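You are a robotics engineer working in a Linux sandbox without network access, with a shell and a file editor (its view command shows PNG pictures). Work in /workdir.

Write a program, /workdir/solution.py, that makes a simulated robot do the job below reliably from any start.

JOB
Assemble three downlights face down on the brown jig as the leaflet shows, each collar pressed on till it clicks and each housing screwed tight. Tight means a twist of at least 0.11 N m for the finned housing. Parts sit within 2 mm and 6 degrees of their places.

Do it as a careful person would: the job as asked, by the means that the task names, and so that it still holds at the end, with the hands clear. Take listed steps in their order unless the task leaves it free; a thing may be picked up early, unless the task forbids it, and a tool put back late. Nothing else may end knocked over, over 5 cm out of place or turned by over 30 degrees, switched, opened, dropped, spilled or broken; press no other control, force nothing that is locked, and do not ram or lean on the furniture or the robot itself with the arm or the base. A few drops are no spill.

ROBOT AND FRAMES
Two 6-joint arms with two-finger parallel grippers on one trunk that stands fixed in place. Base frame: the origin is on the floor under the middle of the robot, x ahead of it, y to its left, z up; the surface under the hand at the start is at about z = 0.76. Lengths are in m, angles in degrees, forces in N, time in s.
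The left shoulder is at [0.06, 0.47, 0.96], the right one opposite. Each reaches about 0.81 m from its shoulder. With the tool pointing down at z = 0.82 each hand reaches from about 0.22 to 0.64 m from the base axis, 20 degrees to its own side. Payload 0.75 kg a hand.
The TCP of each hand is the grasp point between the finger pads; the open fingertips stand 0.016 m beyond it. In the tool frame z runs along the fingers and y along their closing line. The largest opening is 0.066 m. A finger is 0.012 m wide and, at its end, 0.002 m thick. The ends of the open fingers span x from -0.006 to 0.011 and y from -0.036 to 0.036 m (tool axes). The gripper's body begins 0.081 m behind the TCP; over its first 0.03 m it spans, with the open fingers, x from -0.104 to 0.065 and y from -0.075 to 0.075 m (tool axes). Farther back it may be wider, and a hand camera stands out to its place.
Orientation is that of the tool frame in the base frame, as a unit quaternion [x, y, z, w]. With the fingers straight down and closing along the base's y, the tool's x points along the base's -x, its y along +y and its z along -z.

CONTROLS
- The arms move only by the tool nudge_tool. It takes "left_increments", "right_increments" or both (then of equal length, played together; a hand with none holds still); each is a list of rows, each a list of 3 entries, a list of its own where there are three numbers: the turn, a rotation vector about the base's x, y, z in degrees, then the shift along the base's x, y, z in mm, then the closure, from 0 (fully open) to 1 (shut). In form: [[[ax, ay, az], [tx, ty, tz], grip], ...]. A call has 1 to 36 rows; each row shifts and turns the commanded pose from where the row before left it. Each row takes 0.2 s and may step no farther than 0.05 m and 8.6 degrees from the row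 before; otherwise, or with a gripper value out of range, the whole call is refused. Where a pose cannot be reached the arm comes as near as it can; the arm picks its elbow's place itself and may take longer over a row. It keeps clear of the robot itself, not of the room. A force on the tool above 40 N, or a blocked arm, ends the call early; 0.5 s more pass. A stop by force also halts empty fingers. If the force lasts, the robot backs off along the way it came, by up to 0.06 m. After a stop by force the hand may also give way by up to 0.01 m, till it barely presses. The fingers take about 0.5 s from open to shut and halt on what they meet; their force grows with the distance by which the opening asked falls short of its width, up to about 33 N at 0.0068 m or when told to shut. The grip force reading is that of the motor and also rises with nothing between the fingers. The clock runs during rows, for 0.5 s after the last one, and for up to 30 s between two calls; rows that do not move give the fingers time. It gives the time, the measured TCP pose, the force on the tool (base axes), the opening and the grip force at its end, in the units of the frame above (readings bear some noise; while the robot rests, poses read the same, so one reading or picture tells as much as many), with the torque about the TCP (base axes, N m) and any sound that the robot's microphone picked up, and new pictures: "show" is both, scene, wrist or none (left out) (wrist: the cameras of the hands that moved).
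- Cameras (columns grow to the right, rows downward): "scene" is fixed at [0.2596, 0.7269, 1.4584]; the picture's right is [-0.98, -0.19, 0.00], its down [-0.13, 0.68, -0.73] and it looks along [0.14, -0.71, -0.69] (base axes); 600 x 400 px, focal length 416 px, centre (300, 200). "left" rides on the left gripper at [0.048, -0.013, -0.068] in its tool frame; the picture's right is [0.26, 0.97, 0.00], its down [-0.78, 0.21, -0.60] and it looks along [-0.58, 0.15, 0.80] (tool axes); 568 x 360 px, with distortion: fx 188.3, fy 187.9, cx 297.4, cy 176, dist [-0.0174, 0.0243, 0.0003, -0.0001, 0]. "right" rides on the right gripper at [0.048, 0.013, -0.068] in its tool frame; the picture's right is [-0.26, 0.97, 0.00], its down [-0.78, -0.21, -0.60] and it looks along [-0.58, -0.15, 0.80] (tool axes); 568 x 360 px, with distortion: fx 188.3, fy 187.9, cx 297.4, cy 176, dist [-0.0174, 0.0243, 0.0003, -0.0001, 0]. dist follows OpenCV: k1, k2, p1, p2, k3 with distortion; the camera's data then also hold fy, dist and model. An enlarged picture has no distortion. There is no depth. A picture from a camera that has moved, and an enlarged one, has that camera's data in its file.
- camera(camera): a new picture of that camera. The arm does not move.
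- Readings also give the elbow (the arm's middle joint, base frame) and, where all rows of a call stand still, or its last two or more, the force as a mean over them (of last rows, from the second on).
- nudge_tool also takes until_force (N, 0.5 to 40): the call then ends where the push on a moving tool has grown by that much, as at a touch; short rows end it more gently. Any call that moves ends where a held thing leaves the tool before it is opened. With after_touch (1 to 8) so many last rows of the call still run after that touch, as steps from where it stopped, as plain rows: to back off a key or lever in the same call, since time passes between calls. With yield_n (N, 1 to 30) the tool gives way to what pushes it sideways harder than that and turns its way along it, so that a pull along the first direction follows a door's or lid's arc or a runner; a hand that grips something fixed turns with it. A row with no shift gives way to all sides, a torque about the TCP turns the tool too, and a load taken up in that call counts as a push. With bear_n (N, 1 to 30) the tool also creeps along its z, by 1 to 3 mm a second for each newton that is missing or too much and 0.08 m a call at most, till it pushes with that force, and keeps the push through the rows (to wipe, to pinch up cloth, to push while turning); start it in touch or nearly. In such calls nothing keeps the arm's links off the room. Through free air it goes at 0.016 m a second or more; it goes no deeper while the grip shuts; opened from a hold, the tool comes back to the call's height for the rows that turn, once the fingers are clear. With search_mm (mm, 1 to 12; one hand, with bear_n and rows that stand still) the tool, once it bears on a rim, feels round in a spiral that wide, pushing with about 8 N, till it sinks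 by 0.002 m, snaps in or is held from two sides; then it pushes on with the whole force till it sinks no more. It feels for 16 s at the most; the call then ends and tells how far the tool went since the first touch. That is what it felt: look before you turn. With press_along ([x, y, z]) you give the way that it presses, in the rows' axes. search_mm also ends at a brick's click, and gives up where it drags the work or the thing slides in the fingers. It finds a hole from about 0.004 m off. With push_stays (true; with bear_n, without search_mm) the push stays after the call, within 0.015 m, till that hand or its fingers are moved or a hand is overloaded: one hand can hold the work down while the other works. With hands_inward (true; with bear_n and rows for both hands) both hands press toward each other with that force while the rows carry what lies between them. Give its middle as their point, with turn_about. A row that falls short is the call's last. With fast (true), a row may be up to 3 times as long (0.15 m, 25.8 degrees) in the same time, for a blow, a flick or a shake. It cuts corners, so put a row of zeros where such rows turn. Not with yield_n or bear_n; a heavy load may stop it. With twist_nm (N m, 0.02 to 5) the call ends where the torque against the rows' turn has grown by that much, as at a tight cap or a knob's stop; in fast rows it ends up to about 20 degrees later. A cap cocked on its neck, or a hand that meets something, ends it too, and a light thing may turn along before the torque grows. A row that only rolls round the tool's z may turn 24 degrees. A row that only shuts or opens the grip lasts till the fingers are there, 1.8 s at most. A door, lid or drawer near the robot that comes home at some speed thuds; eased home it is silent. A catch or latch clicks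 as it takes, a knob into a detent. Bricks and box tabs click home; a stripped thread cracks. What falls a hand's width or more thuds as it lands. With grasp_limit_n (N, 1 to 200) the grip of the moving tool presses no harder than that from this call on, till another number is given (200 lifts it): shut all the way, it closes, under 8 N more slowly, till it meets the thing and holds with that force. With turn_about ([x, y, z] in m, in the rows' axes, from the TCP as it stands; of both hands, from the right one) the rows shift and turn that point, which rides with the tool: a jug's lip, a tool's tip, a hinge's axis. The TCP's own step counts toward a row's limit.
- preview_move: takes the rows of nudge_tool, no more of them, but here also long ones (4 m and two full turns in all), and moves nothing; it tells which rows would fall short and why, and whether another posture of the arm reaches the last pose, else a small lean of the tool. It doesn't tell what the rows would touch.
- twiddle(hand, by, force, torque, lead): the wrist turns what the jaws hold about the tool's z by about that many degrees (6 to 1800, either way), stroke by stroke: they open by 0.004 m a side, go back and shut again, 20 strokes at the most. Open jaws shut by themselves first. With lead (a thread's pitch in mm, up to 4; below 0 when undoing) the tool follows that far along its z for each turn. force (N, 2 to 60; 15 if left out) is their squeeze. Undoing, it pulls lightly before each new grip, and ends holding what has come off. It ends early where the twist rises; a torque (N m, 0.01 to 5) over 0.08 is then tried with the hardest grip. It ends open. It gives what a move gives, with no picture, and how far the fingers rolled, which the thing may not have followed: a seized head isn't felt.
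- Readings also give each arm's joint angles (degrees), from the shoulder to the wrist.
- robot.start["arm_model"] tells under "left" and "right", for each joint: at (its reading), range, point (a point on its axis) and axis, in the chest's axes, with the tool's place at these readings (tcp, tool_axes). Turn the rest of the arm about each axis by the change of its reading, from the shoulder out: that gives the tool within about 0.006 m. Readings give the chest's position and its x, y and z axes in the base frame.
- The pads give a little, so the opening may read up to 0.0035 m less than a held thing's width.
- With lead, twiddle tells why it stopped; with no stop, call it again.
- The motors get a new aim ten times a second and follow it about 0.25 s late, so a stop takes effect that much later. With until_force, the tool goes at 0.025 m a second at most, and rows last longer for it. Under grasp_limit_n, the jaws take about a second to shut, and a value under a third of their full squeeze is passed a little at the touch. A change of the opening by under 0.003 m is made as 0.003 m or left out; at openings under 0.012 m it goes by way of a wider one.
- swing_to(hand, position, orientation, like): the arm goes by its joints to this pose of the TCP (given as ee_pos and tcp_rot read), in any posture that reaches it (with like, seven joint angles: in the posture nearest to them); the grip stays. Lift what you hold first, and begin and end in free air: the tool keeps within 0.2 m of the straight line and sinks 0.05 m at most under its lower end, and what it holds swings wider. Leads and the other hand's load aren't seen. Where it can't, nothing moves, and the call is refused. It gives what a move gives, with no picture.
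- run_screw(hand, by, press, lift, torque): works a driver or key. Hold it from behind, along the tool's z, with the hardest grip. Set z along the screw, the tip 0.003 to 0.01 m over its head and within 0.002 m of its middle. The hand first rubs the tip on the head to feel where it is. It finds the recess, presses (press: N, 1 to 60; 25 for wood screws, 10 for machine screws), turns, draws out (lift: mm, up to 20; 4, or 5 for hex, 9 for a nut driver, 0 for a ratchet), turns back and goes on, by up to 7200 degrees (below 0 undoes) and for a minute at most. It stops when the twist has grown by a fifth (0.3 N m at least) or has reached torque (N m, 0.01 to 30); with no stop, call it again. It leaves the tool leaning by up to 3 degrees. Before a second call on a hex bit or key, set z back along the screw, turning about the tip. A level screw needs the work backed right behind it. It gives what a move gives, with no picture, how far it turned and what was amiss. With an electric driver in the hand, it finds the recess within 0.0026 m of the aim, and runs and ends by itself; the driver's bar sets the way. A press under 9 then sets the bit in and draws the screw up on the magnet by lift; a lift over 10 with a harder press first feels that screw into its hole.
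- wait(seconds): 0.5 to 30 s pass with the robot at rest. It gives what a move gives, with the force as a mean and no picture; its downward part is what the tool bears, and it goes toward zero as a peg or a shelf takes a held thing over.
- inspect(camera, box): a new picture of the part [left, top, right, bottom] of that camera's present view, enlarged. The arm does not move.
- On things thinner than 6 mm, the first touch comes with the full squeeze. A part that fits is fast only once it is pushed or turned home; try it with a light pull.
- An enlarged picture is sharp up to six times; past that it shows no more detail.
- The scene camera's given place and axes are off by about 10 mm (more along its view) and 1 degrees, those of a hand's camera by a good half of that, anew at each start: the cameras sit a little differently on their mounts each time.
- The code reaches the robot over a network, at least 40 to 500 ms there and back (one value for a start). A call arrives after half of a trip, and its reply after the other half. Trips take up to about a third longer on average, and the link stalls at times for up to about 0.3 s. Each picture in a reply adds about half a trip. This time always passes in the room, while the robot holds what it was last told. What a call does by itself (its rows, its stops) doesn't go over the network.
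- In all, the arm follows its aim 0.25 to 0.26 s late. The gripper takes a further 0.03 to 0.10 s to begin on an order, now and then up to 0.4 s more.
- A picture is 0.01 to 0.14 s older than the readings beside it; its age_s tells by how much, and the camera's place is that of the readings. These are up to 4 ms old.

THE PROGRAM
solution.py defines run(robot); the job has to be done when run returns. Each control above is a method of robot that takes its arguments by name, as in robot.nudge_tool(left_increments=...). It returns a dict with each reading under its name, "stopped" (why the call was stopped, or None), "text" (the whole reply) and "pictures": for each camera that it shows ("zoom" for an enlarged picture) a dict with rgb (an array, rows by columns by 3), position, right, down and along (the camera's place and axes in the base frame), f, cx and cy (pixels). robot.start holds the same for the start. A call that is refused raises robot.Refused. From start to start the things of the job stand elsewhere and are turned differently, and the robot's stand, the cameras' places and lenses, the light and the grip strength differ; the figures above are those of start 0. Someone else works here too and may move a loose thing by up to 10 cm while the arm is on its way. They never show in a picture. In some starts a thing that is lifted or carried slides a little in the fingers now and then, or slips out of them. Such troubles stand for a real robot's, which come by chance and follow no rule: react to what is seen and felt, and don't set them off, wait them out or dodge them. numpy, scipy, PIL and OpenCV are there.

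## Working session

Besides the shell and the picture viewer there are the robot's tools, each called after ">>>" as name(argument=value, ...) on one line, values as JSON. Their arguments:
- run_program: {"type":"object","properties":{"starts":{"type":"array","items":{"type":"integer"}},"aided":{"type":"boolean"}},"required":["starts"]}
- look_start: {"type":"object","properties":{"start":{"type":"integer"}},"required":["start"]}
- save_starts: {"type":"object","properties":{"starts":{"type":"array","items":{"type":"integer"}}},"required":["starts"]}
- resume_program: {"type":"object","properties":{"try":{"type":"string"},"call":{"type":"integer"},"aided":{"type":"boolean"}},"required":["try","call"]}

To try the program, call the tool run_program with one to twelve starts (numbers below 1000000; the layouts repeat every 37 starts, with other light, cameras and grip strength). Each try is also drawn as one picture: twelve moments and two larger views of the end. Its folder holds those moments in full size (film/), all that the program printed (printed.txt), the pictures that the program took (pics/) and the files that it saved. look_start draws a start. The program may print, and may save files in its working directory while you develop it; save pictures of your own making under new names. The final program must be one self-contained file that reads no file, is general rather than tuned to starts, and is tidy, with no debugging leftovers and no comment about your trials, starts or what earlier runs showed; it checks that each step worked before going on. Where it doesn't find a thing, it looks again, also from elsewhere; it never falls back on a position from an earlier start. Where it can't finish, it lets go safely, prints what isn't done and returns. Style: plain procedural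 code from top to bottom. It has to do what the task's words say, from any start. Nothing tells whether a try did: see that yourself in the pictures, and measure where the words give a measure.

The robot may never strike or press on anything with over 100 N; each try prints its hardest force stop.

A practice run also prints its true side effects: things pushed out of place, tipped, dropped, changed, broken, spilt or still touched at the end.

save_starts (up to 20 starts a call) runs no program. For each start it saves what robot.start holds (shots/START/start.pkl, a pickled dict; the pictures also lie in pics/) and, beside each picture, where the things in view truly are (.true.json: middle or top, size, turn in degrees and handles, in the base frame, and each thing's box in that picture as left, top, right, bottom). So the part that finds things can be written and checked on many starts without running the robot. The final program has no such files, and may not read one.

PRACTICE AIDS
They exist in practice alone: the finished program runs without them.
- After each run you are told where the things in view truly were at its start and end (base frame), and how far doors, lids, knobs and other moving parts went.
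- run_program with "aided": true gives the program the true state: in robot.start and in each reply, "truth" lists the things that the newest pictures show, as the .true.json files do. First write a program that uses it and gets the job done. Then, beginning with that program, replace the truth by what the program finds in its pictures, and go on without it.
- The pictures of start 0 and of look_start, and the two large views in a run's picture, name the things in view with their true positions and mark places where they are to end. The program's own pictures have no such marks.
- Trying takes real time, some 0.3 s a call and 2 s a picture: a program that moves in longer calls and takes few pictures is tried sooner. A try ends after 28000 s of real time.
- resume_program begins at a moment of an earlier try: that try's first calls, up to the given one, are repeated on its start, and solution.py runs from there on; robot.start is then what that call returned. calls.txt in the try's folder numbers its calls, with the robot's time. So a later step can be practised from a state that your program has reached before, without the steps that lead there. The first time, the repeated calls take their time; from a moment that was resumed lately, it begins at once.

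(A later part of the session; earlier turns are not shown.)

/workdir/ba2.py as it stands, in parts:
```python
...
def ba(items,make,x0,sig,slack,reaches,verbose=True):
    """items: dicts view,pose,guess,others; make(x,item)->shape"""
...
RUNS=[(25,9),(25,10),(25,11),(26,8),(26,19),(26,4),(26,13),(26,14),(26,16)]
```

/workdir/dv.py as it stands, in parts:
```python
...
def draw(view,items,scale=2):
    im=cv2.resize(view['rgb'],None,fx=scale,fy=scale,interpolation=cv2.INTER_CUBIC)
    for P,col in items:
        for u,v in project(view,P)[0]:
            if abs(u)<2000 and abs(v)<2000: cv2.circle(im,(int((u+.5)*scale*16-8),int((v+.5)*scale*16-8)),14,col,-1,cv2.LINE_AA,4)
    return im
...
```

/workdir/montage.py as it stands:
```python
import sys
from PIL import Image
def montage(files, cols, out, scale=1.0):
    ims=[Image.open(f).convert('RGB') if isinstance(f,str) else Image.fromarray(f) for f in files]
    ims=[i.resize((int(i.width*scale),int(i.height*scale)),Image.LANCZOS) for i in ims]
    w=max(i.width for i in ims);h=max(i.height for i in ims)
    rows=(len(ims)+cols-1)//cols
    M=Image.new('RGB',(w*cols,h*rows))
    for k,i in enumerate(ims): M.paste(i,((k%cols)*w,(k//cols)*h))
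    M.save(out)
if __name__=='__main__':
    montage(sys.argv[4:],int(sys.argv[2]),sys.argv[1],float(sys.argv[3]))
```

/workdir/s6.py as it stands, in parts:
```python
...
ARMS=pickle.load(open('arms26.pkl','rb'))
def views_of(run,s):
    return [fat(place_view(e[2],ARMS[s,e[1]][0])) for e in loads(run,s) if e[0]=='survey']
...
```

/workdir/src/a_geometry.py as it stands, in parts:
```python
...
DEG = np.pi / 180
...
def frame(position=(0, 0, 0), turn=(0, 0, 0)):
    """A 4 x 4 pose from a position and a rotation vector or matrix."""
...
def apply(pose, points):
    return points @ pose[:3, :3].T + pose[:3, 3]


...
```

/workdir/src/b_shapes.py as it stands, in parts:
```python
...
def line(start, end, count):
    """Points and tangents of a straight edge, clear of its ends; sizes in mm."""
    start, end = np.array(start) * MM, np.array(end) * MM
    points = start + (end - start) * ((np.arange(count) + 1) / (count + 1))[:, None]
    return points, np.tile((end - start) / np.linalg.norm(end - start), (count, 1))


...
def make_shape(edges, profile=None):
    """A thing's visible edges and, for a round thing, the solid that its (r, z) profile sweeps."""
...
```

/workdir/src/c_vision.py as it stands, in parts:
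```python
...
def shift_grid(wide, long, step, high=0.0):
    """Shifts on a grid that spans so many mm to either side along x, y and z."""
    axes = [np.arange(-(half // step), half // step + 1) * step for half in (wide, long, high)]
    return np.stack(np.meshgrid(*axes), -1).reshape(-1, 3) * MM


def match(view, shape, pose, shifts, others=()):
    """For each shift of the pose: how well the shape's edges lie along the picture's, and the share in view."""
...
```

```bash
cd /workdir && cat > s14.py <<'E'
from s6 import *
def leaf(w,ang,z0=1.5,L=150):
    c,s=np.cos(ang*DEG)*L,np.sin(ang*DEG)*L
    return make_shape([line((0,-w,z0),(0,w,z0),40)]+[line((0,k*w,z0),(c,k*w,z0+s),30) for k in(-1,1)])
items=[]
for run,s in RUNS:
    V=[v for v in views_of(run,s) if v['camera'][0,3]>0.3]; jig=ARMS[s,'left'][1]
    shifts=shift_grid(50,200,2); best=None; c=jig[:3,3]+[0.15,0.14,0]
    sh=leaf(210,52)
    for yaw in np.arange(-6,6.1,1.5):
        num=0;den=0
        for v in V:
            a,f=match(v,sh,frame(c,[0,0,yaw*DEG]),shifts); num=num+a*(0.2+0.8*f); den=den+f
        sc=num/(den+0.5)
        if best is None or sc.max()>best[0]: best=(sc.max(),yaw,c+shifts[sc.argmax()])
    print(s,round(best[0],2),best[1],best[2]-jig[:3,3])
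    P=frame(best[2],[0,0,best[1]*DEG])
    items+=[dict(view=v,pose=P.copy(),guess=P,s=s) for v in V]
x=ba(items,lambda x,it:leaf(x[0],x[1],x[2]),[210,52,1.5],[10,10,3],np.array([.003,.003,.0003,.002,.002,.02]),(8,6,4,3,2,2))
I=[it for it in items if it['s']==4 and 'good' in it][:6]
montage([draw(it['view'],[(apply(it['pose'],leaf(*x,L=330)['points']),(255,0,0))],1) for it in I],3,'v/a.png')
E
time python s14.py
```

```text
9 0.55 1.5 [0.144 0.068 0.   ]
10 0.71 3.0 [0.158 0.172 0.   ]
11 0.68 3.0 [0.152 0.186 0.   ]
8 0.72 -1.5 [0.174 0.162 0.   ]
19 0.79 1.5 [0.15  0.228 0.   ]
4 0.72 -3.0 [0.16  0.176 0.   ]
13 0.7 -1.5 [0.136 0.124 0.   ]
14 0.73 3.0 [0.136 0.196 0.   ]
16 0.71 4.5 [0.148 0.226 0.   ]
8 [210.13  53.18   1.57] 0.503
6 [210.13  54.16   1.52] 0.715
4 [210.    54.96   1.43] 0.785
3 [209.9   55.46   1.37] 0.813
2 [209.79  55.89   1.31] 0.832
2 [209.75  56.19   1.28] 0.84
real	1m10.243s
user	1m8.448s
sys	0m7.600s
```

```bash
cd /workdir; ls; ls src; wc -l src/*; cat src/a_geometry.py src/b_shapes.py
```

```text
arms26.pkl
ba1.pkl
ba1.py
ba2.py
cal15.py
dbg.py
devlib.py
dv.py
exp.py
kin.py
m1.py
m2.py
m3.py
m4.py
m5.py
m6.py
m7.py
m8.py
montage.py
mv1.py
pics
res8.pkl
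runs
s1.py
s10.py
s11.py
s12.py
s13.py
s14.py
s2.py
s3.py
s4.py
s5.py
s6.py
s7.py
s8.py
s9.py
shots
solution.py
src
start0
t1.py
t10.py
t2.py
t3.py
t4.py
t5.py
t6.py
t7.py
t8.py
t9.py
tv.py
v
a_geometry.py
b_shapes.py
c_vision.py
d_arm.py
e_calibration.py
   93 src/a_geometry.py
   92 src/b_shapes.py
  131 src/c_vision.py
  174 src/d_arm.py
  124 src/e_calibration.py
  614 total
"""Assembles three downlights on their jig with two arms and their wrist cameras."""
import cv2
import numpy as np
from scipy.ndimage import map_coordinates, maximum_filter
from scipy.optimize import least_squares
from scipy.spatial.transform import Rotation

MM = 0.001
DEG = np.pi / 180
UP = np.array([0.0, 0.0, 1.0])
TABLE = 0.76


# ---------------------------------------------------------------- frames and kinematics

UPPER_ARM, FOREARM, HAND = 0.30585, 0.3, 0.1998
FINGERTIP = 0.016
ELBOW_BEND = 11.227


def frame(position=(0, 0, 0), turn=(0, 0, 0)):
    """A 4 x 4 pose from a position and a rotation vector or matrix."""
    pose = np.eye(4)
    turn = np.asarray(turn, float)
    pose[:3, :3] = turn if turn.ndim == 2 else cv2.Rodrigues(turn)[0]
    pose[:3, 3] = position
    return pose


def inverse(pose):
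    return frame(-pose[:3, 3] @ pose[:3, :3], pose[:3, :3].T)


def apply(pose, points):
    return points @ pose[:3, :3].T + pose[:3, 3]


def shifted(pose, shift):
    return frame(pose[:3, 3] + shift, pose[:3, :3])


def difference(pose, origin):
    """Shift and rotation vector that take origin to pose, in the axes they are given in."""
    turn = Rotation.from_matrix(pose[:3, :3] @ origin[:3, :3].T).as_rotvec()
    return np.r_[pose[:3, 3] - origin[:3, 3], turn]


def wrap(angle, period=2 * np.pi):
    return (angle + period / 2) % period - period / 2


def about_y(angle):
    c, s = np.cos(angle), np.sin(angle)
    return np.array([[c, 0, s], [0, 1, 0], [-s, 0, c]])


def about_z(angle):
    c, s = np.cos(angle), np.sin(angle)
    return np.array([[c, -s, 0], [s, c, 0], [0, 0, 1]])


def leaning(heading, lean):
    """Tool axes with the fingers down, leaning toward a heading, and a level closing line."""
    return about_z(heading) @ about_y(np.pi - lean)


def forward(shoulder, q):
    """Pose of the TCP and the arm's Jacobian at the joint angles q."""
    base = about_z(q[0])
    upper = base @ about_y(q[1])
    fore = upper @ about_y(q[2])
    rolled = fore @ about_z(q[3])
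    hand = rolled @ about_y(q[4]) @ about_z(q[5])
    elbow = shoulder + UPPER_ARM * upper[:, 2]
    wrist = elbow + FOREARM * fore[:, 2]
    tcp = wrist + HAND * hand[:, 2]
    axes = np.array([UP, base[:, 1], base[:, 1], fore[:, 2], rolled[:, 1], hand[:, 2]])
    levers = tcp - np.array([shoulder, shoulder, elbow, wrist, wrist, wrist])
    return frame(tcp, hand), np.hstack([np.cross(axes, levers), axes]).T


def backward(shoulder, pose):
    """Joint angles for a TCP pose; a pose beyond reach gives a straight elbow."""
    wrist = pose[:3, 3] - HAND * pose[:3, 2] - shoulder
    bend = np.clip((wrist @ wrist - UPPER_ARM ** 2 - FOREARM ** 2) / (2 * UPPER_ARM * FOREARM), -1, 1)
    swing, elbow = np.arctan2(wrist[1], wrist[0]), np.arccos(bend)
    lift = (np.arctan2(np.hypot(wrist[0], wrist[1]), wrist[2])
            - np.arctan2(FOREARM * np.sin(elbow), UPPER_ARM + FOREARM * bend))
    m = (about_z(swing) @ about_y(lift + elbow)).T @ pose[:3, :3]
    return np.array([swing, lift, elbow, np.arctan2(m[1, 2], m[0, 2]),
                     np.arccos(np.clip(m[2, 2], -1, 1)), np.arctan2(m[2, 1], -m[2, 0])])


# ---------------------------------------------------------------- what the things look like

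CELL = 0.2 * MM


def circle(radius, height, y=0.0, count=72):
    """Points and tangents of a level circle; sizes in mm."""
    angle = np.arange(count) * 2 * np.pi / count
    c, s = np.cos(angle), np.sin(angle)
    return np.c_[radius * c, radius * s + y, np.full(count, height)] * MM, np.c_[-s, c, np.zeros(count)]


def line(start, end, count):
    """Points and tangents of a straight edge, clear of its ends; sizes in mm."""
    start, end = np.array(start) * MM, np.array(end) * MM
    points = start + (end - start) * ((np.arange(count) + 1) / (count + 1))[:, None]
    return points, np.tile((end - start) / np.linalg.norm(end - start), (count, 1))


def turned(edge, angle):
    return tuple(part @ about_z(angle).T for part in edge)


def make_shape(edges, profile=None):
    """A thing's visible edges and, for a round thing, the solid that its (r, z) profile sweeps."""
    solid = None
    if profile:
        solid = np.zeros((350, 250), np.uint8)
        cv2.fillPoly(solid, [np.round(np.array(profile) * MM / CELL).astype(np.int32)], 1)
        solid = cv2.erode(solid, np.ones((3, 3)))
    return {'points': np.vstack([edge[0] for edge in edges]),
            'tangents': np.vstack([edge[1] for edge in edges]), 'solid': solid}


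def finger_shape(width):
    """The edges that outline both fingers, in the tool frame."""
    edges = []
    for side in (-1, 1):
        def at(x, y, z):
            return x, side * (width / MM / 2 + y), z
        edges += [line(at(8.1, 1.76, 16), at(14.3, 14.75, -14), 20), line(at(7.5, 0, 16), at(-1.5, 0, 16), 8),
                  line(at(-1.8, 0, 16), at(-12.05, 2.75, -14), 20)]
    return make_shape(edges)


def finger_corners(width, side):
    """Corners of a block that holds one finger, in the tool frame."""
    corners = np.array([(8.2, 0, 16), (8.2, 1.8, 16), (-1.8, 0, 16), (-1.8, 1.8, 16),
                        (21, 5, -44), (21, 28, -44), (-22.5, 5, -44), (-22.5, 28, -44)]) * MM
    return (corners + [0, width / 2, 0]) * [1, side, 1]


JIG_NEAR, JIG_FAR, JIG_END, JIG_FOOT, JIG_TOP, PITCH = -62.25, 52.35, 175.1, 1.7, 12.0, 115.2
BOSS = (17.15, 18.9)


def jig_shape(eye, outline=False):
    """The jig's edges, or only its outline, as an eye at this place in the jig's frame sees them."""
    corners = [(JIG_NEAR, -JIG_END), (JIG_NEAR, JIG_END), (JIG_FAR, JIG_END), (JIG_FAR, -JIG_END)]
    beyond = [JIG_NEAR - eye[0] / MM, eye[1] / MM - JIG_END, eye[0] / MM - JIG_FAR, -JIG_END - eye[1] / MM]
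    edges = [] if outline else [circle(*BOSS, y=k * PITCH, count=36) for k in (-1, 0, 1)]
    for k, count in enumerate((70, 24, 70, 24)):
        heights = [JIG_TOP] if beyond[k] < 25 else [JIG_FOOT] if outline else [JIG_FOOT, JIG_TOP]
        edges += [line((*corners[k], height), (*corners[(k + 1) % 4], height), count) for height in heights]
    return make_shape(edges)


def ring_shape():
    edges = [circle(35.5, 3), circle(24.65, 13), circle(23.45, 13), circle(20.1, 2.8)]
    ear = [line((33, -4.5, 8.5), (44, -4.5, 8.5), 6), line((33, 4.5, 8.5), (44, 4.5, 8.5), 6),
           line((44, -4.5, 8.5), (44, 4.5, 8.5), 5)]
    return make_shape(edges + ear + [turned(edge, np.pi) for edge in ear],
                      [(20, 0), (35.5, 0), (35.5, 3), (24.65, 3), (24.65, 13), (23.45, 13), (23.45, 3), (20, 3)])


def housing_shape():
    fin = [line((11, side, 62), (26.3, side, 62), 4) for side in (-1, 1)]
    return make_shape([circle(28.5, 0)] + [turned(edge, k * np.pi / 8) for k in range(16) for edge in fin],
                      [(0, 0), (28.5, 0), (26.3, 62), (0, 62)])


SHAPES = {
    'ring': ring_shape(),
    'bowl': make_shape([circle(10.9, 23.4), circle(15.5, 25.7), circle(22, 0)],
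                       [(0, 0), (22, 0), (21, 10), (15.5, 20), (15.5, 25.7), (13.7, 25.7), (13.7, 23.4), (0, 23.4)]),
    'lens': make_shape([circle(13.3, 8.3), circle(13.3, 1)], [(0, 0), (13.3, 0), (13.3, 8.3), (0, 8.3)]),
    'collar': make_shape([circle(4.9, 22.5, count=36), circle(16.15, 17.5), circle(18.1, 17), circle(19, 0)],
                         [(0, 0), (19, 0), (18.1, 17), (8, 17.5), (6.1, 22.3), (0, 22.3)]),
    'led': make_shape([circle(9.9, 9.5), circle(14.7, 9.2), circle(14.75, 0)], [(0, 0), (14.75, 0), (14.75, 9.3), (0, 9.3)]),
    'housing': housing_shape()}
```

```bash
cd /workdir; cat src/c_vision.py src/d_arm.py
```

```text
# ---------------------------------------------------------------- fitting shapes to pictures

def project(view, points):
    """Pixels and depths of world points."""
    local = (points - view['camera'][:3, 3]) @ view['camera'][:3, :3]
    depth = local[..., 2]
    return local[..., :2] / np.maximum(depth, 1e-3)[..., None] * view['f'] + view['centre'], depth


def sample(image, pixels):
    """Values of an image at pixels of any shape; zero outside of it."""
    grid = pixels.reshape(-1, pixels.shape[-2], 2).astype(np.float32)
    values = cv2.remap(image, grid, None, cv2.INTER_LINEAR)
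    return values.reshape(pixels.shape[:-1] + image.shape[2:])


def smooth(rgb, sigma):
    """The picture on a scale that gives edges in the shade the weight of those in the light."""
    return cv2.GaussianBlur(np.sqrt(rgb.astype(np.float32) + 8), (0, 0), sigma)


def edge_directions(image, faint):
    """Per pixel, cosine and sine of twice the edge normal's angle, fading out on faint edges."""
    dx = cv2.Sobel(image, cv2.CV_32F, 1, 0, scale=0.125)
    dy = cv2.Sobel(image, cv2.CV_32F, 0, 1, scale=0.125)
    xx, yy, xy = (dx * dx).sum(2), (dy * dy).sum(2), (dx * dy).sum(2)
    return np.dstack([xx - yy, 2 * xy]) / (xx + yy + faint ** 2)[..., None]


def edge_normals(view, points, tangents):
    pixels = project(view, points)[0]
    along = project(view, points + 1e-4 * tangents)[0] - pixels
    along /= np.linalg.norm(along, axis=1, keepdims=True) + 1e-12
    return pixels, np.c_[-along[:, 1], along[:, 0]]


def hidden(points, eye, shape, pose):
    """Which points the solid of a round shape hides from the eye."""
    if shape['solid'] is None:
        return np.zeros(len(points), bool)
    local = inverse(pose)
    points, eye = apply(local, points), apply(local, eye)
    rays = (eye - points) / np.linalg.norm(eye - points, axis=1, keepdims=True)
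    path = points[:, None] + rays[:, None] * (np.arange(0.7, 90, 0.7) * MM)[:, None]
    cells = np.stack([np.hypot(path[..., 0], path[..., 1]), path[..., 2]], -1) / CELL
    return sample(shape['solid'], cells).max(1) > 0


def exposed_edges(view, shape, pose, others=()):
    """The edge points of a shape that no solid hides, and their tangents, in the shape's frame."""
    world = apply(pose, shape['points'])
    seen = project(view, world)[1] > 0.02
    for other, place in ((shape, pose), *others):
        seen &= ~hidden(world, view['camera'][:3, 3], other, place)
    return shape['points'][seen], shape['tangents'][seen]


def visible_edges(view, shape, pose, others=()):
    """Those exposed edge points that lie in the free part of the picture."""
    points, tangents = exposed_edges(view, shape, pose, others)
    seen = sample(view['free'], project(view, apply(pose, points))[0]) > 0 if len(points) else []
    return points[seen], tangents[seen]


def shift_grid(wide, long, step, high=0.0):
    """Shifts on a grid that spans so many mm to either side along x, y and z."""
    axes = [np.arange(-(half // step), half // step + 1) * step for half in (wide, long, high)]
    return np.stack(np.meshgrid(*axes), -1).reshape(-1, 3) * MM


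def match(view, shape, pose, shifts, others=()):
    """For each shift of the pose: how well the shape's edges lie along the picture's, and the share in view."""
    points, tangents = exposed_edges(view, shape, pose, others)
    if len(points) < 12:
        return np.zeros((2, len(shifts)))
    some = np.linspace(0, len(points) - 1, min(len(points), 101)).astype(int)
    world = apply(pose, points[some])
    normals = edge_normals(view, world, tangents[some] @ pose[:3, :3].T)[1]
    wanted = np.c_[normals[:, 0] ** 2 - normals[:, 1] ** 2, 2 * normals[:, 0] * normals[:, 1]]
    pixels = project(view, world + shifts[:, None])[0]
    free = sample(view['free'], pixels)
    agreement = ((sample(view['directions'], pixels) * wanted).sum(2) * free).mean(1)
    return agreement / (0.2 + 0.8 * free.mean(1)), free.mean(1)


def nearest_edges(view, pixels, normals, reach):
    """Distance along each normal to the best edge within reach, and how distinct that edge is."""
    steps = np.arange(-reach - 1.5, reach + 1.75, 0.5)
    tangents = np.c_[normals[:, 1], -normals[:, 0]]
    lines = pixels[:, None] + normals[:, None] * steps[:, None]
    profile = sum(sample(view['image'], lines + side * tangents[:, None]) for side in (-1.5, 0, 1.5)) / 3
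    slope = np.linalg.norm(profile[:, 4:] - profile[:, :-4], axis=2)
    usable = cv2.erode(sample(view['free'], lines), np.ones((1, 5)))[:, 3:-3] > 0
    before, here, after = slope[:, :-2], slope[:, 1:-1], slope[:, 2:]
    steps = steps[3:-3]
    peaks = (here >= before) & (here > after) & usable
    merit = peaks * np.sqrt(here) * np.exp(-(steps / reach) ** 2)
    best = np.arange(len(pixels)), merit.argmax(1)
    between = 0.25 * (before - after)[best] / np.minimum((before - 2 * here + after)[best], -1e-6)
    strength = (here * peaks)[best] ** 2
    return steps[best[1]] + np.clip(between, -0.5, 0.5), strength / (strength + 0.45 ** 2)


def refine(view, shape, guess, slack, reaches, others=(), start=None):
    """Fits a pose to the picture's edges; slack is how far the guess may be off, as shift and turn.

    The fit holds the pose, its covariance, and the share of the shape's visible edges that the
    picture bears out.
    """
    pose = guess if start is None else start
    for reach in reaches:
        points, tangents = visible_edges(view, shape, pose, others)
        if len(points) < 12:
            return {'pose': pose, 'share': 0.0, 'spread': np.diag(slack ** 2)}
        pixels, normals = edge_normals(view, apply(pose, points), tangents @ pose[:3, :3].T)
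        gaps, strength = nearest_edges(view, pixels, normals, reach)
        targets = pixels + normals * gaps[:, None]
        for _ in range(3):
            world = apply(pose, points)
            pixels, depth = project(view, world)
            gaps = ((targets - pixels) * normals).sum(1)
            toward = np.c_[normals * view['f'], -((pixels - view['centre']) * normals).sum(1)]
            toward = toward / depth[:, None] @ view['camera'][:3, :3].T
            slopes = np.c_[toward, np.cross(world - pose[:3, 3], toward)]
            weights = strength / (1 + (gaps / (0.25 * reach)) ** 2) / reach ** 2
            spread = np.linalg.inv(slopes.T @ (slopes * weights[:, None]) + np.diag(slack ** -2.0))
            step = spread @ (slopes.T @ (weights * gaps) - difference(pose, guess) / slack ** 2)
            pose = frame(pose[:3, 3] + step[:3], cv2.Rodrigues(step[3:])[0] @ pose[:3, :3])
    return {'pose': pose, 'share': float(np.mean(strength * (np.abs(gaps) < 1.2))), 'spread': spread}


# ---------------------------------------------------------------- moving the arms

OPEN = 0.066
PLAY = np.array([0.11, 0.92, 0.3, 0.17, 0.17, 0.12]) * DEG
SAG = np.array([0.0, -1.2, -0.35, 0.0, -0.1, 0.0]) * DEG


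def new_arm(start, name):
    """What is known of an arm: its model, its errors and its latest state."""
    side = 1 if name == 'left' else -1
    axes = [[0.25624 * side, 0.96661, 0], [-0.77551, 0.20571 * side, -0.59689], [-0.577, 0.15279 * side, 0.80233]]
    mount = frame([0.0475, -0.0126 * side, -0.0681 + 0.00075 * side],
                  Rotation.from_matrix(np.transpose(axes)).as_matrix())
    shoulder = np.round(np.add(start['arm_model'][name]['point'][1], start['chest position']), 3)
    arm = {'name': name, 'side': side, 'shoulder': shoulder, 'stated_mount': mount, 'mount': mount,
           'offsets': np.zeros(6), 'base': np.zeros(3), 'sag': SAG.copy(), 'play': PLAY.copy(), 'opening': OPEN}
    note(arm, start)
    return arm


def note(arm, reply):
    """Takes in a reply's readings; the joint angles are sharpened with the finer pose reading."""
    name, flip = arm['name'], -arm['side']
    a = reply[name + '_joint angles']
    q = np.array([flip * a[0], a[1] + ELBOW_BEND, a[3] - ELBOW_BEND, flip * a[4], a[5], flip * a[6]]) * DEG
    pose, jacobian = forward(arm['shoulder'], q)
    read = frame(reply[name + '_ee_pos'], Rotation.from_quat(reply[name + '_tcp_rot']).as_matrix())
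    trust = np.repeat([1e4, 1.2e3], 3)
    slopes = jacobian * trust[:, None]
    arm['q'] = q + np.linalg.solve(slopes.T @ slopes + 1.6e3 ** 2 * np.eye(6), slopes.T @ (difference(read, pose) * trust))
    arm['width'] = reply[name + '_width']
    arm['force'] = np.array(reply[name + '_contact_force'])
    arm['torque'] = np.array(reply[name + '_ft_torque'])


def tool_pose(arm, q=None):
    """Where the tool truly is at these joint readings (the present ones if left out)."""
    return shifted(forward(arm['shoulder'], (arm['q'] if q is None else q) + arm['offsets'])[0], arm['base'])


def joints_for(arm, pose):
    """The joint readings at which the tool truly has this pose."""
    return backward(arm['shoulder'] + arm['base'], pose) - arm['offsets']


def anchor(robot, arm):
    """Gives the arm an absolute command that keeps it where it is, for later rows to build on."""
    arm['command'] = arm['q'] + arm['sag']
    arm['aim'] = forward(arm['shoulder'], arm['command'])[0]
    note(arm, robot.swing_to(hand=arm['name'], position=arm['aim'][:3, 3].tolist(),
                             orientation=Rotation.from_matrix(arm['aim'][:3, :3]).as_quat().tolist()))


def drive(robot, arm, commands, **options):
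    """Plays joint commands, one to a row, and returns the last reply."""
    rows = []
    for command in commands:
        step = difference(forward(arm['shoulder'], command)[0], arm['aim'])
        shift, turn = np.round(step[:3] / MM, 1), np.round(step[3:] / DEG, 2)
        arm['aim'] = frame(arm['aim'][:3, 3] + shift * MM, cv2.Rodrigues(turn * DEG)[0] @ arm['aim'][:3, :3])
        rows.append([turn.tolist(), shift.tolist(), float(1 - arm['opening'] / OPEN)])
    arm['command'] = commands[-1]
    for first in range(0, len(rows), 36):
        reply = robot.nudge_tool(**{arm['name'] + '_increments': rows[first:first + 36]}, **options)
        note(arm, reply)
        if reply['stopped']:
            break
    if reply['stopped'] or 'bear_n' in options:
        anchor(robot, arm)
    return reply


def ramp(arm, start, end, pace):
    """Joint angles from start to end, easing in and out, with the tool at most pace per row."""
    poses = [forward(arm['shoulder'], start + (end - start) * s)[0] for s in np.linspace(0, 1, 5)]
    steps = np.array([difference(b, a) for a, b in zip(poses, poses[1:])])
    length = 4 * max(np.linalg.norm(steps[:, :3], axis=1).max() / pace,
                     np.linalg.norm(steps[:, 3:], axis=1).max() / (8 * DEG))
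    speeds = np.r_[0.4, np.ones(int(length)), 0.6, 0.2]
    return [start + (end - start) * s for s in np.cumsum(speeds) / speeds.sum()]


def move(robot, arm, *poses, pace=0.04, **options):
    """Takes the tool through true poses, with the joints' sag and friction made up for."""
    commands, here = [], arm['q']
    for pose in poses:
        goal = joints_for(arm, pose)
        way = np.clip((goal - here) / (0.1 * DEG), -1, 1)
        lead = arm['sag'] + way * arm['play']
        commands += [q + lead for q in [here] + ramp(arm, here, goal, pace)]
        start, here = here, goal
    reply = drive(robot, arm, commands + [commands[-1], goal + arm['sag']], **options)
    LOG.append(('move', arm['name'], start, goal, lead, arm['q'], arm['force']))
    return reply


def pointing(tip, heading, lean):
    """The tool pose that has the fingertips' middle at tip."""
    axes = leaning(heading, lean)
    return frame(tip - axes @ [0.003, 0, FINGERTIP], axes)


def bearing(arm, point):
    """Heading from the arm's shoulder to a point."""
    return np.arctan2(point[1] - arm['shoulder'][1], point[0] - arm['shoulder'][0])


def reaches(arm, pose):
    """Whether the arm can take this pose with its elbow and wrist still clearly bent."""
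    q = joints_for(arm, pose) / DEG
    return bool(q[2] > 18 and abs(q[3]) < 100 and 20 < q[4] < 120 and abs(q[5]) < 165)


def within_reach(arm, pose):
    """The pose, drawn toward the shoulder as far as the arm needs it."""
    inward = about_z(bearing(arm, pose[:3, 3])) @ [-0.01, 0, 0]
    while joints_for(arm, pose)[2] < 22 * DEG:
        pose = shifted(pose, inward)
    return pose


def park(robot, arm):
    """Lifts the hand and takes it to the front of its own shoulder, out of the other's way."""
    rest = pointing(arm['shoulder'] + [0.27, 0, 0.02], 0, 0)
    here = tool_pose(arm)
    lift = max(0.0, 0.92 - here[2, 3])
    move(robot, arm, *([shifted(here, lift * UP)] if lift else []), rest)


# ---------------------------------------------------------------- looking

WHOLE = (0, 0, 568, 360)


def look(robot, arm, box):
    """A picture of the hand's camera with its true pose and with the fingers masked out."""
    picture = robot.inspect(camera=arm['name'], box=[int(edge) for edge in box])['pictures']['zoom']
    axes = Rotation.from_matrix(np.transpose([picture['right'], picture['down'], picture['along']])).as_matrix()
    q = backward(arm['shoulder'], frame(picture['position'], axes) @ inverse(arm['stated_mount']))
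    rgb = np.asarray(picture['rgb'])
    view = {'rgb': rgb, 'f': picture['f'], 'centre': np.array([picture['cx'], picture['cy']]), 'q': q,
            'image': smooth(rgb, 0.8), 'directions': edge_directions(smooth(rgb, 1.4), 0.1)}
    return place_view(view, arm)


def place_view(view, arm):
    """Gives a view the poses that the arm's calibration implies, and its mask."""
    view['tool'] = tool_pose(arm, view['q'])
    view['camera'] = view['tool'] @ arm['mount']
    view['free'] = np.pad(np.ones(np.subtract(view['rgb'].shape[:2], 4), np.uint8), 2)
    for side in (-1, 1):
        pixels = project(view, apply(view['tool'], finger_corners(arm['width'], side)))[0]
        hull = cv2.convexHull(np.clip(pixels, -2e4, 2e4).astype(np.int32))
        cv2.fillConvexPoly(view['free'], hull, 0)
        cv2.polylines(view['free'], [hull], True, 0, int(3 + view['f'] / 70))
    return view


def look_at(robot, arm, points):
    """An enlarged picture that holds all of these world points."""
    whole = {'camera': tool_pose(arm) @ arm['mount'], 'f': 188.0, 'centre': np.array([297.0, 176.0])}
    pixels = np.clip(project(whole, points)[0], 0, [568, 360])
    low, high = pixels.min(0), pixels.max(0)
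    half = np.array([284, 180]) * np.clip(((high - low + 8) / [568, 360]).max(), 0.2, 1)
    middle = np.clip((low + high) / 2, half, [568, 360] - half)
    return look(robot, arm, np.r_[middle - half, middle + half])


def on_plane(view, pixels, height):
    """The world points at this height that the pixels show."""
    rays = np.c_[(pixels - view['centre']) / view['f'], np.ones(len(pixels))] @ view['camera'][:3, :3].T
    return view['camera'][:3, 3] + rays * ((height - view['camera'][2, 3]) / np.minimum(rays[:, 2:], -1e-3))
```

```bash
cd /workdir; cat src/e_calibration.py; cat dbg.py; cat exp.py; cat dv.py
```

```text
# ---------------------------------------------------------------- finding the jig and calibrating on it

CALIBRATION_VIEWS = (  # station (1 is the one nearest to the arm), heading from the radial, lean, tip height
    (0.6, 0, 12, 0.92), (1, -45, 8, 0.87), (1, 50, 8, 0.87), (0.7, 35, 28, 0.86), (0.7, -40, 28, 0.86),
    (0, 0, 32, 0.86), (1, 0, -5, 0.86), (0, -20, 20, 0.87), (0, 25, 22, 0.87))
CALIBRATION_BOX = (127, 0, 467, 215)


def fit_fingers(view):
    """The gripper's pose as this view has it, from the outline of the open fingers."""
    dark = cv2.GaussianBlur(np.clip(view['rgb'].max(2), 45, 85).astype(np.float32), (0, 0), view['f'] / 160)
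    dark = np.dstack([dark / 12] * 3)
    bare = {**view, 'free': np.pad(np.ones(np.subtract(dark.shape[:2], 4), np.uint8), 2)}
    rough = {**bare, 'image': dark, 'directions': edge_directions(dark, 0.1)}
    shape = finger_shape(OPEN)
    shifts = shift_grid(13, 13, 1, 13) @ view['camera'][:3, :3].T
    start = shifted(view['tool'], shifts[match(rough, shape, view['tool'], shifts)[0].argmax()])
    slack = np.repeat([20 * MM, 3 * DEG], 3)
    start = refine(rough, shape, view['tool'], slack, (12, 7, 4), start=start)['pose']
    return refine(bare, shape, view['tool'], slack, (2.5, 1.5), start=start)


def brown_patch(view, middle, margin):
    """The pixels of the largest brown patch that lies within margin of a jig with this middle."""
    red, green, blue = np.moveaxis(cv2.GaussianBlur(view['rgb'], (0, 0), 1).astype(np.float32), 2, 0)
    brown = (red > 1.25 * green + 3) & (red > 1.4 * blue) & (red > 40)
    places = on_plane(view, np.argwhere(brown)[:, ::-1], TABLE + JIG_TOP * MM)
    brown[brown] = (np.abs(places - middle)[:, :2] < np.array([-JIG_NEAR, JIG_END]) * MM + margin).all(1)
    count, labels, stats, _ = cv2.connectedComponentsWithStats(brown.astype(np.uint8))
    if count < 2 or stats[1:, cv2.CC_STAT_AREA].max() < 800:
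        return None
    return np.argwhere(labels == 1 + stats[1:, cv2.CC_STAT_AREA].argmax())[:, ::-1]


def fit_jig(view, guess, margin):
    """The jig's pose as this view has it, given that it lies within margin of the guess."""
    board = brown_patch(view, guess[:3, 3], margin)
    if board is None:
        return {'share': 0.0}
    filled = np.zeros(view['rgb'].shape, np.float32)
    cv2.fillConvexPoly(filled, cv2.convexHull(board.astype(np.int32)), (3, 3, 3))
    rough = {**view, 'image': cv2.GaussianBlur(filled, (0, 0), 1.5)}
    slack = np.array([margin, margin, 0.01, 2 * DEG, 2 * DEG, 4 * DEG])
    outline = jig_shape(apply(inverse(guess), view['camera'][:3, 3]), outline=True)
    fits = []
    for start in (guess, refine(rough, outline, guess, slack, (100, 60, 40, 25, 15, 8))['pose']):
        shape = jig_shape(apply(inverse(start), view['camera'][:3, 3]))
        fits += [refine(view, shape, guess, 4 * slack, reaches, start=start)
                 for reaches in ((12, 8, 5, 3, 2, 1.5), (5, 3, 2, 1.5))]
    return max(fits, key=lambda fit: fit['share'])


def sighting(view, fit, is_jig):
    """A fit with what is needed to compare it with a model of the arm."""
    wobble = np.diag(np.repeat([0.3 * MM, 0.08 * DEG] if is_jig else [0.3 * MM, 0.5 * DEG], 3))
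    wobble[:3, 3:] = np.cross(wobble[3:, 3:], fit['pose'][:3, 3] - view['tool'][:3, 3]).T
    weight = np.linalg.inv(np.linalg.cholesky(fit['spread'] + wobble @ wobble.T))
    return {'q': view['q'], 'camera': view['camera'], 'pose': fit['pose'], 'weight': weight, 'is_jig': is_jig}


def solve_errors(arm, sightings, jig):
    """Finds the joint offsets, base shift and camera mount that explain the sightings; returns the misfit."""
    stated = arm['stated_mount']
    slack = np.r_[np.array([3, 0.7, 0.7, 2.5, 2.5, 2.5]) * DEG, 0.03, 0.03, 0.01, np.repeat([6 * MM, 0.7 * DEG], 3)]

    def misfit(scaled):
        x = scaled * slack
        arm['offsets'], arm['base'] = x[:6], x[6:9]
        arm['mount'] = frame(stated[:3, 3] + x[9:12], cv2.Rodrigues(x[12:])[0] @ stated[:3, :3])
        errors = []
        for seen in sightings:
            in_tool = inverse(tool_pose(arm, seen['q'])) @ jig if seen['is_jig'] else np.eye(4)
            error = seen['weight'] @ difference(seen['camera'] @ inverse(arm['mount']) @ in_tool, seen['pose'])
            errors.append(error / (1 + error @ error / 25) ** 0.25)
        return np.r_[np.ravel(errors), scaled]

    errors = misfit(least_squares(misfit, np.zeros(15), max_nfev=8).x)[:-15].reshape(-1, 6)
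    return np.sqrt(np.mean(errors[[seen['is_jig'] for seen in sightings]] ** 2, axis=1))


def sight_jig(arm, view, guess, margin, sightings):
    """Adds what a view shows of the fingers and the jig to the sightings; tells whether the jig was there."""
    fingers = fit_fingers(view)
    if fingers['share'] > 0.8:
        sightings.append(sighting(view, fingers, False))
        arm['mount'] = inverse(fingers['pose']) @ view['camera']
    board = fit_jig(place_view(view, arm), guess, margin)
    LOG.append(('cal', arm['name'], view, board, fingers))
    if board['share'] > 0.65:
        sightings.append(sighting(view, board, True))
    return board['share'] > 0.65


def calibrate(robot, arm, jig):
    """Finds the jig (unless it is known) and, on it, the arm's errors. Returns the jig's pose or None."""
    sightings = []
    middle = np.array([0.48, 0.0, TABLE]) if jig is None else jig[:3, 3]
    for back, aside in ((0.13, 0), (0.11, 0), (0.16, 0), (0.08, 0.15), (0.12, 0), (0.12, -0.15), (0.12, 0)):
        heading = bearing(arm, middle) / 3
        tip = middle + about_z(heading) @ [-back, aside, 0.21]
        move(robot, arm, within_reach(arm, pointing(tip, heading, 14 * DEG)))
        view = look(robot, arm, WHOLE)
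        board = brown_patch(view, middle, [0.1, 0.25])
        if board is None:
            continue
        places = on_plane(view, board, TABLE + JIG_TOP * MM)
        seen = np.r_[np.percentile(places[:, :2], [1, 99], axis=0).mean(0), TABLE]
        centred, middle = np.linalg.norm(seen - middle) < 0.06, seen if jig is None else middle
        if (centred or jig is not None) and sight_jig(arm, view, frame(middle), 0.06, sightings):
            break
    else:
        return None
    if jig is None:
        jig = frame([*sightings[-1]['pose'][:2, 3], TABLE])
    solve_errors(arm, sightings, jig)
    for station, turn, lean, height in CALIBRATION_VIEWS:
        tip = np.r_[jig[:2, 3] + [0, station * arm['side'] * PITCH * MM], height]
        move(robot, arm, within_reach(arm, pointing(tip, bearing(arm, tip) + turn * DEG, lean * DEG)))
        sight_jig(arm, look(robot, arm, CALIBRATION_BOX), jig, 0.04, sightings)
        misfits = solve_errors(arm, sightings, jig)
    print(arm['name'], len(sightings), misfits.round(1), arm['offsets'] / DEG, arm['base'] / MM, difference(arm['mount'], arm['stated_mount']) / np.repeat([MM, DEG], 3))
    return jig if (misfits < 2).sum() >= 5 else None


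import pickle,time
LOG=[]
np.set_printoptions(precision=2,suppress=True,linewidth=200)
def slim(x):
    if isinstance(x,dict): return {k:slim(v) for k,v in x.items() if k not in('image','directions','solid')}
    if isinstance(x,(list,tuple)): return [slim(v) for v in x]
    return x
def save(): pickle.dump(slim(LOG),open('log.pkl','wb'))
def run(robot):
  try:
    a=new_arm(robot.start,'right'); anchor(robot,a)
    pose=pointing(np.array([0.5,-0.47,0.92]),0,0)
    move(robot,a,pose)
    P=frame([0.5,-0.47,0.95],leaning(0,0))
    robot.swing_to(hand='right',position=P[:3,3].tolist(),orientation=[0,1,0,0])
    Z=[[0,0,0],[0,0,0],0]
    for k in range(50):
        d=3+0.04*k
        r=robot.nudge_tool(right_increments=[[[0,0,round(d*f,3)],[0,0,0],0] for f in (0.5,0.3,0.2)]+[Z]); note(a,r); LOG.append(('rz',d,a['q'],r['right_ee_pos'],r['right_tcp_rot']))
        r=robot.nudge_tool(right_increments=[[[0,0,-round(d*f,3)],[0,0,0],0] for f in (0.5,0.3,0.2)]+[Z]); note(a,r); LOG.append(('rz0',d,a['q'],r['right_ee_pos'],r['right_tcp_rot']))
    for k in range(40):
        d=6+0.1*k
        r=robot.nudge_tool(right_increments=[[[0,0,0],[0,round(d*f,3),0],0] for f in (0.5,0.3,0.2)]+[Z]); note(a,r); LOG.append(('y',d,a['q'],r['right_ee_pos'],r['right_tcp_rot']))
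        r=robot.nudge_tool(right_increments=[[[0,0,0],[0,-round(d*f,3),0],0] for f in (0.5,0.3,0.2)]+[Z]); note(a,r); LOG.append(('y0',d,a['q'],r['right_ee_pos'],r['right_tcp_rot']))
  finally:
    save()
"""dev helpers: loads the src pieces into one namespace"""
import glob,pickle,json,sys,os
exec(''.join(open(f).read() for f in sorted(glob.glob('/workdir/src/*.py'))))
from montage import montage
np.set_printoptions(precision=3,suppress=True,linewidth=200)
def truth(s):
    seen={}
    for f in glob.glob(f'/workdir/shots/{s%37}/pics/*.true.json'):
        for t in json.load(open(f))['things']: seen[(t['name'],tuple(t['centre']))]=t
    return list(seen.values())
exec(open('/workdir/cal15.py').read().split('def qof')[0]); CELL=0.2e-3
SH={'left':np.array([0.06,0.47,0.96]),'right':np.array([0.06,-0.47,0.96])}
def nominal(h):
    s=1 if h=='right' else -1
    R=np.array([[-0.25624*s,0.96661,0],[-0.77551,-0.20571*s,-0.59689],[-0.577,-0.15279*s,0.80233]]).T
    return frame([0.0475,0.0126*s,-0.06885 if s>0 else -0.06735],Rotation.from_matrix(R).as_matrix())
def oldview(shot,mask=True):
    tag,h,p,cmd,r=shot; c=CAL[h]
    C=frame(p['position'],Rotation.from_matrix(np.array([p['right'],p['down'],p['along']]).T).as_matrix()); M=nominal(h)
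    q=backward(SH[h],C@inverse(M)); T=shifted(forward(SH[h],q+c[:6])[0],c[12:])
    M=frame(M[:3,3]+c[6:9],cv2.Rodrigues(c[9:12])[0]@M[:3,:3])
    free=np.zeros(p['rgb'].shape[:2],'u1'); free[3:-3,3:-3]=1
    im=smooth(p['rgb'],0.8)
    return dict(rgb=p['rgb'],f=p['f'],centre=np.array([p['cx'],p['cy']]),camera=T@M,tool=T,mount=M,free=free,image=im,directions=edge_directions(smooth(p['rgb'],1.5),0.12),width=r[h+'_width'],tag=tag,hand=h)
def draw(view,items,scale=2):
    im=cv2.resize(view['rgb'],None,fx=scale,fy=scale,interpolation=cv2.INTER_CUBIC)
    for P,col in items:
        for u,v in project(view,P)[0]:
            if abs(u)<2000 and abs(v)<2000: cv2.circle(im,(int((u+.5)*scale*16-8),int((v+.5)*scale*16-8)),14,col,-1,cv2.LINE_AA,4)
    return im
def maskfingers(v):
    for side in (-1,1):
        px=project(v,apply(v['tool']@frame([0,0.0013,0]),finger_corners(v['width'],side)))[0]
        hull=cv2.convexHull(np.clip(px,-2e4,2e4).astype(np.int32)); cv2.fillConvexPoly(v['free'],hull,0); cv2.polylines(v['free'],[hull],True,0,int(v['f']*0.02))
    return v
LOG=[]
def fat(v):
    v['image']=smooth(v['rgb'],0.8); v['directions']=edge_directions(smooth(v['rgb'],1.4),0.1); return v
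def load(run): return pickle.load(open(glob.glob(f'/workdir/runs/{run:03d}_*')[0]+'/log.pkl','rb'))
def loads(run,s): return pickle.load(open(f'/workdir/runs/{run:03d}_start{s}/log.pkl','rb'))
```

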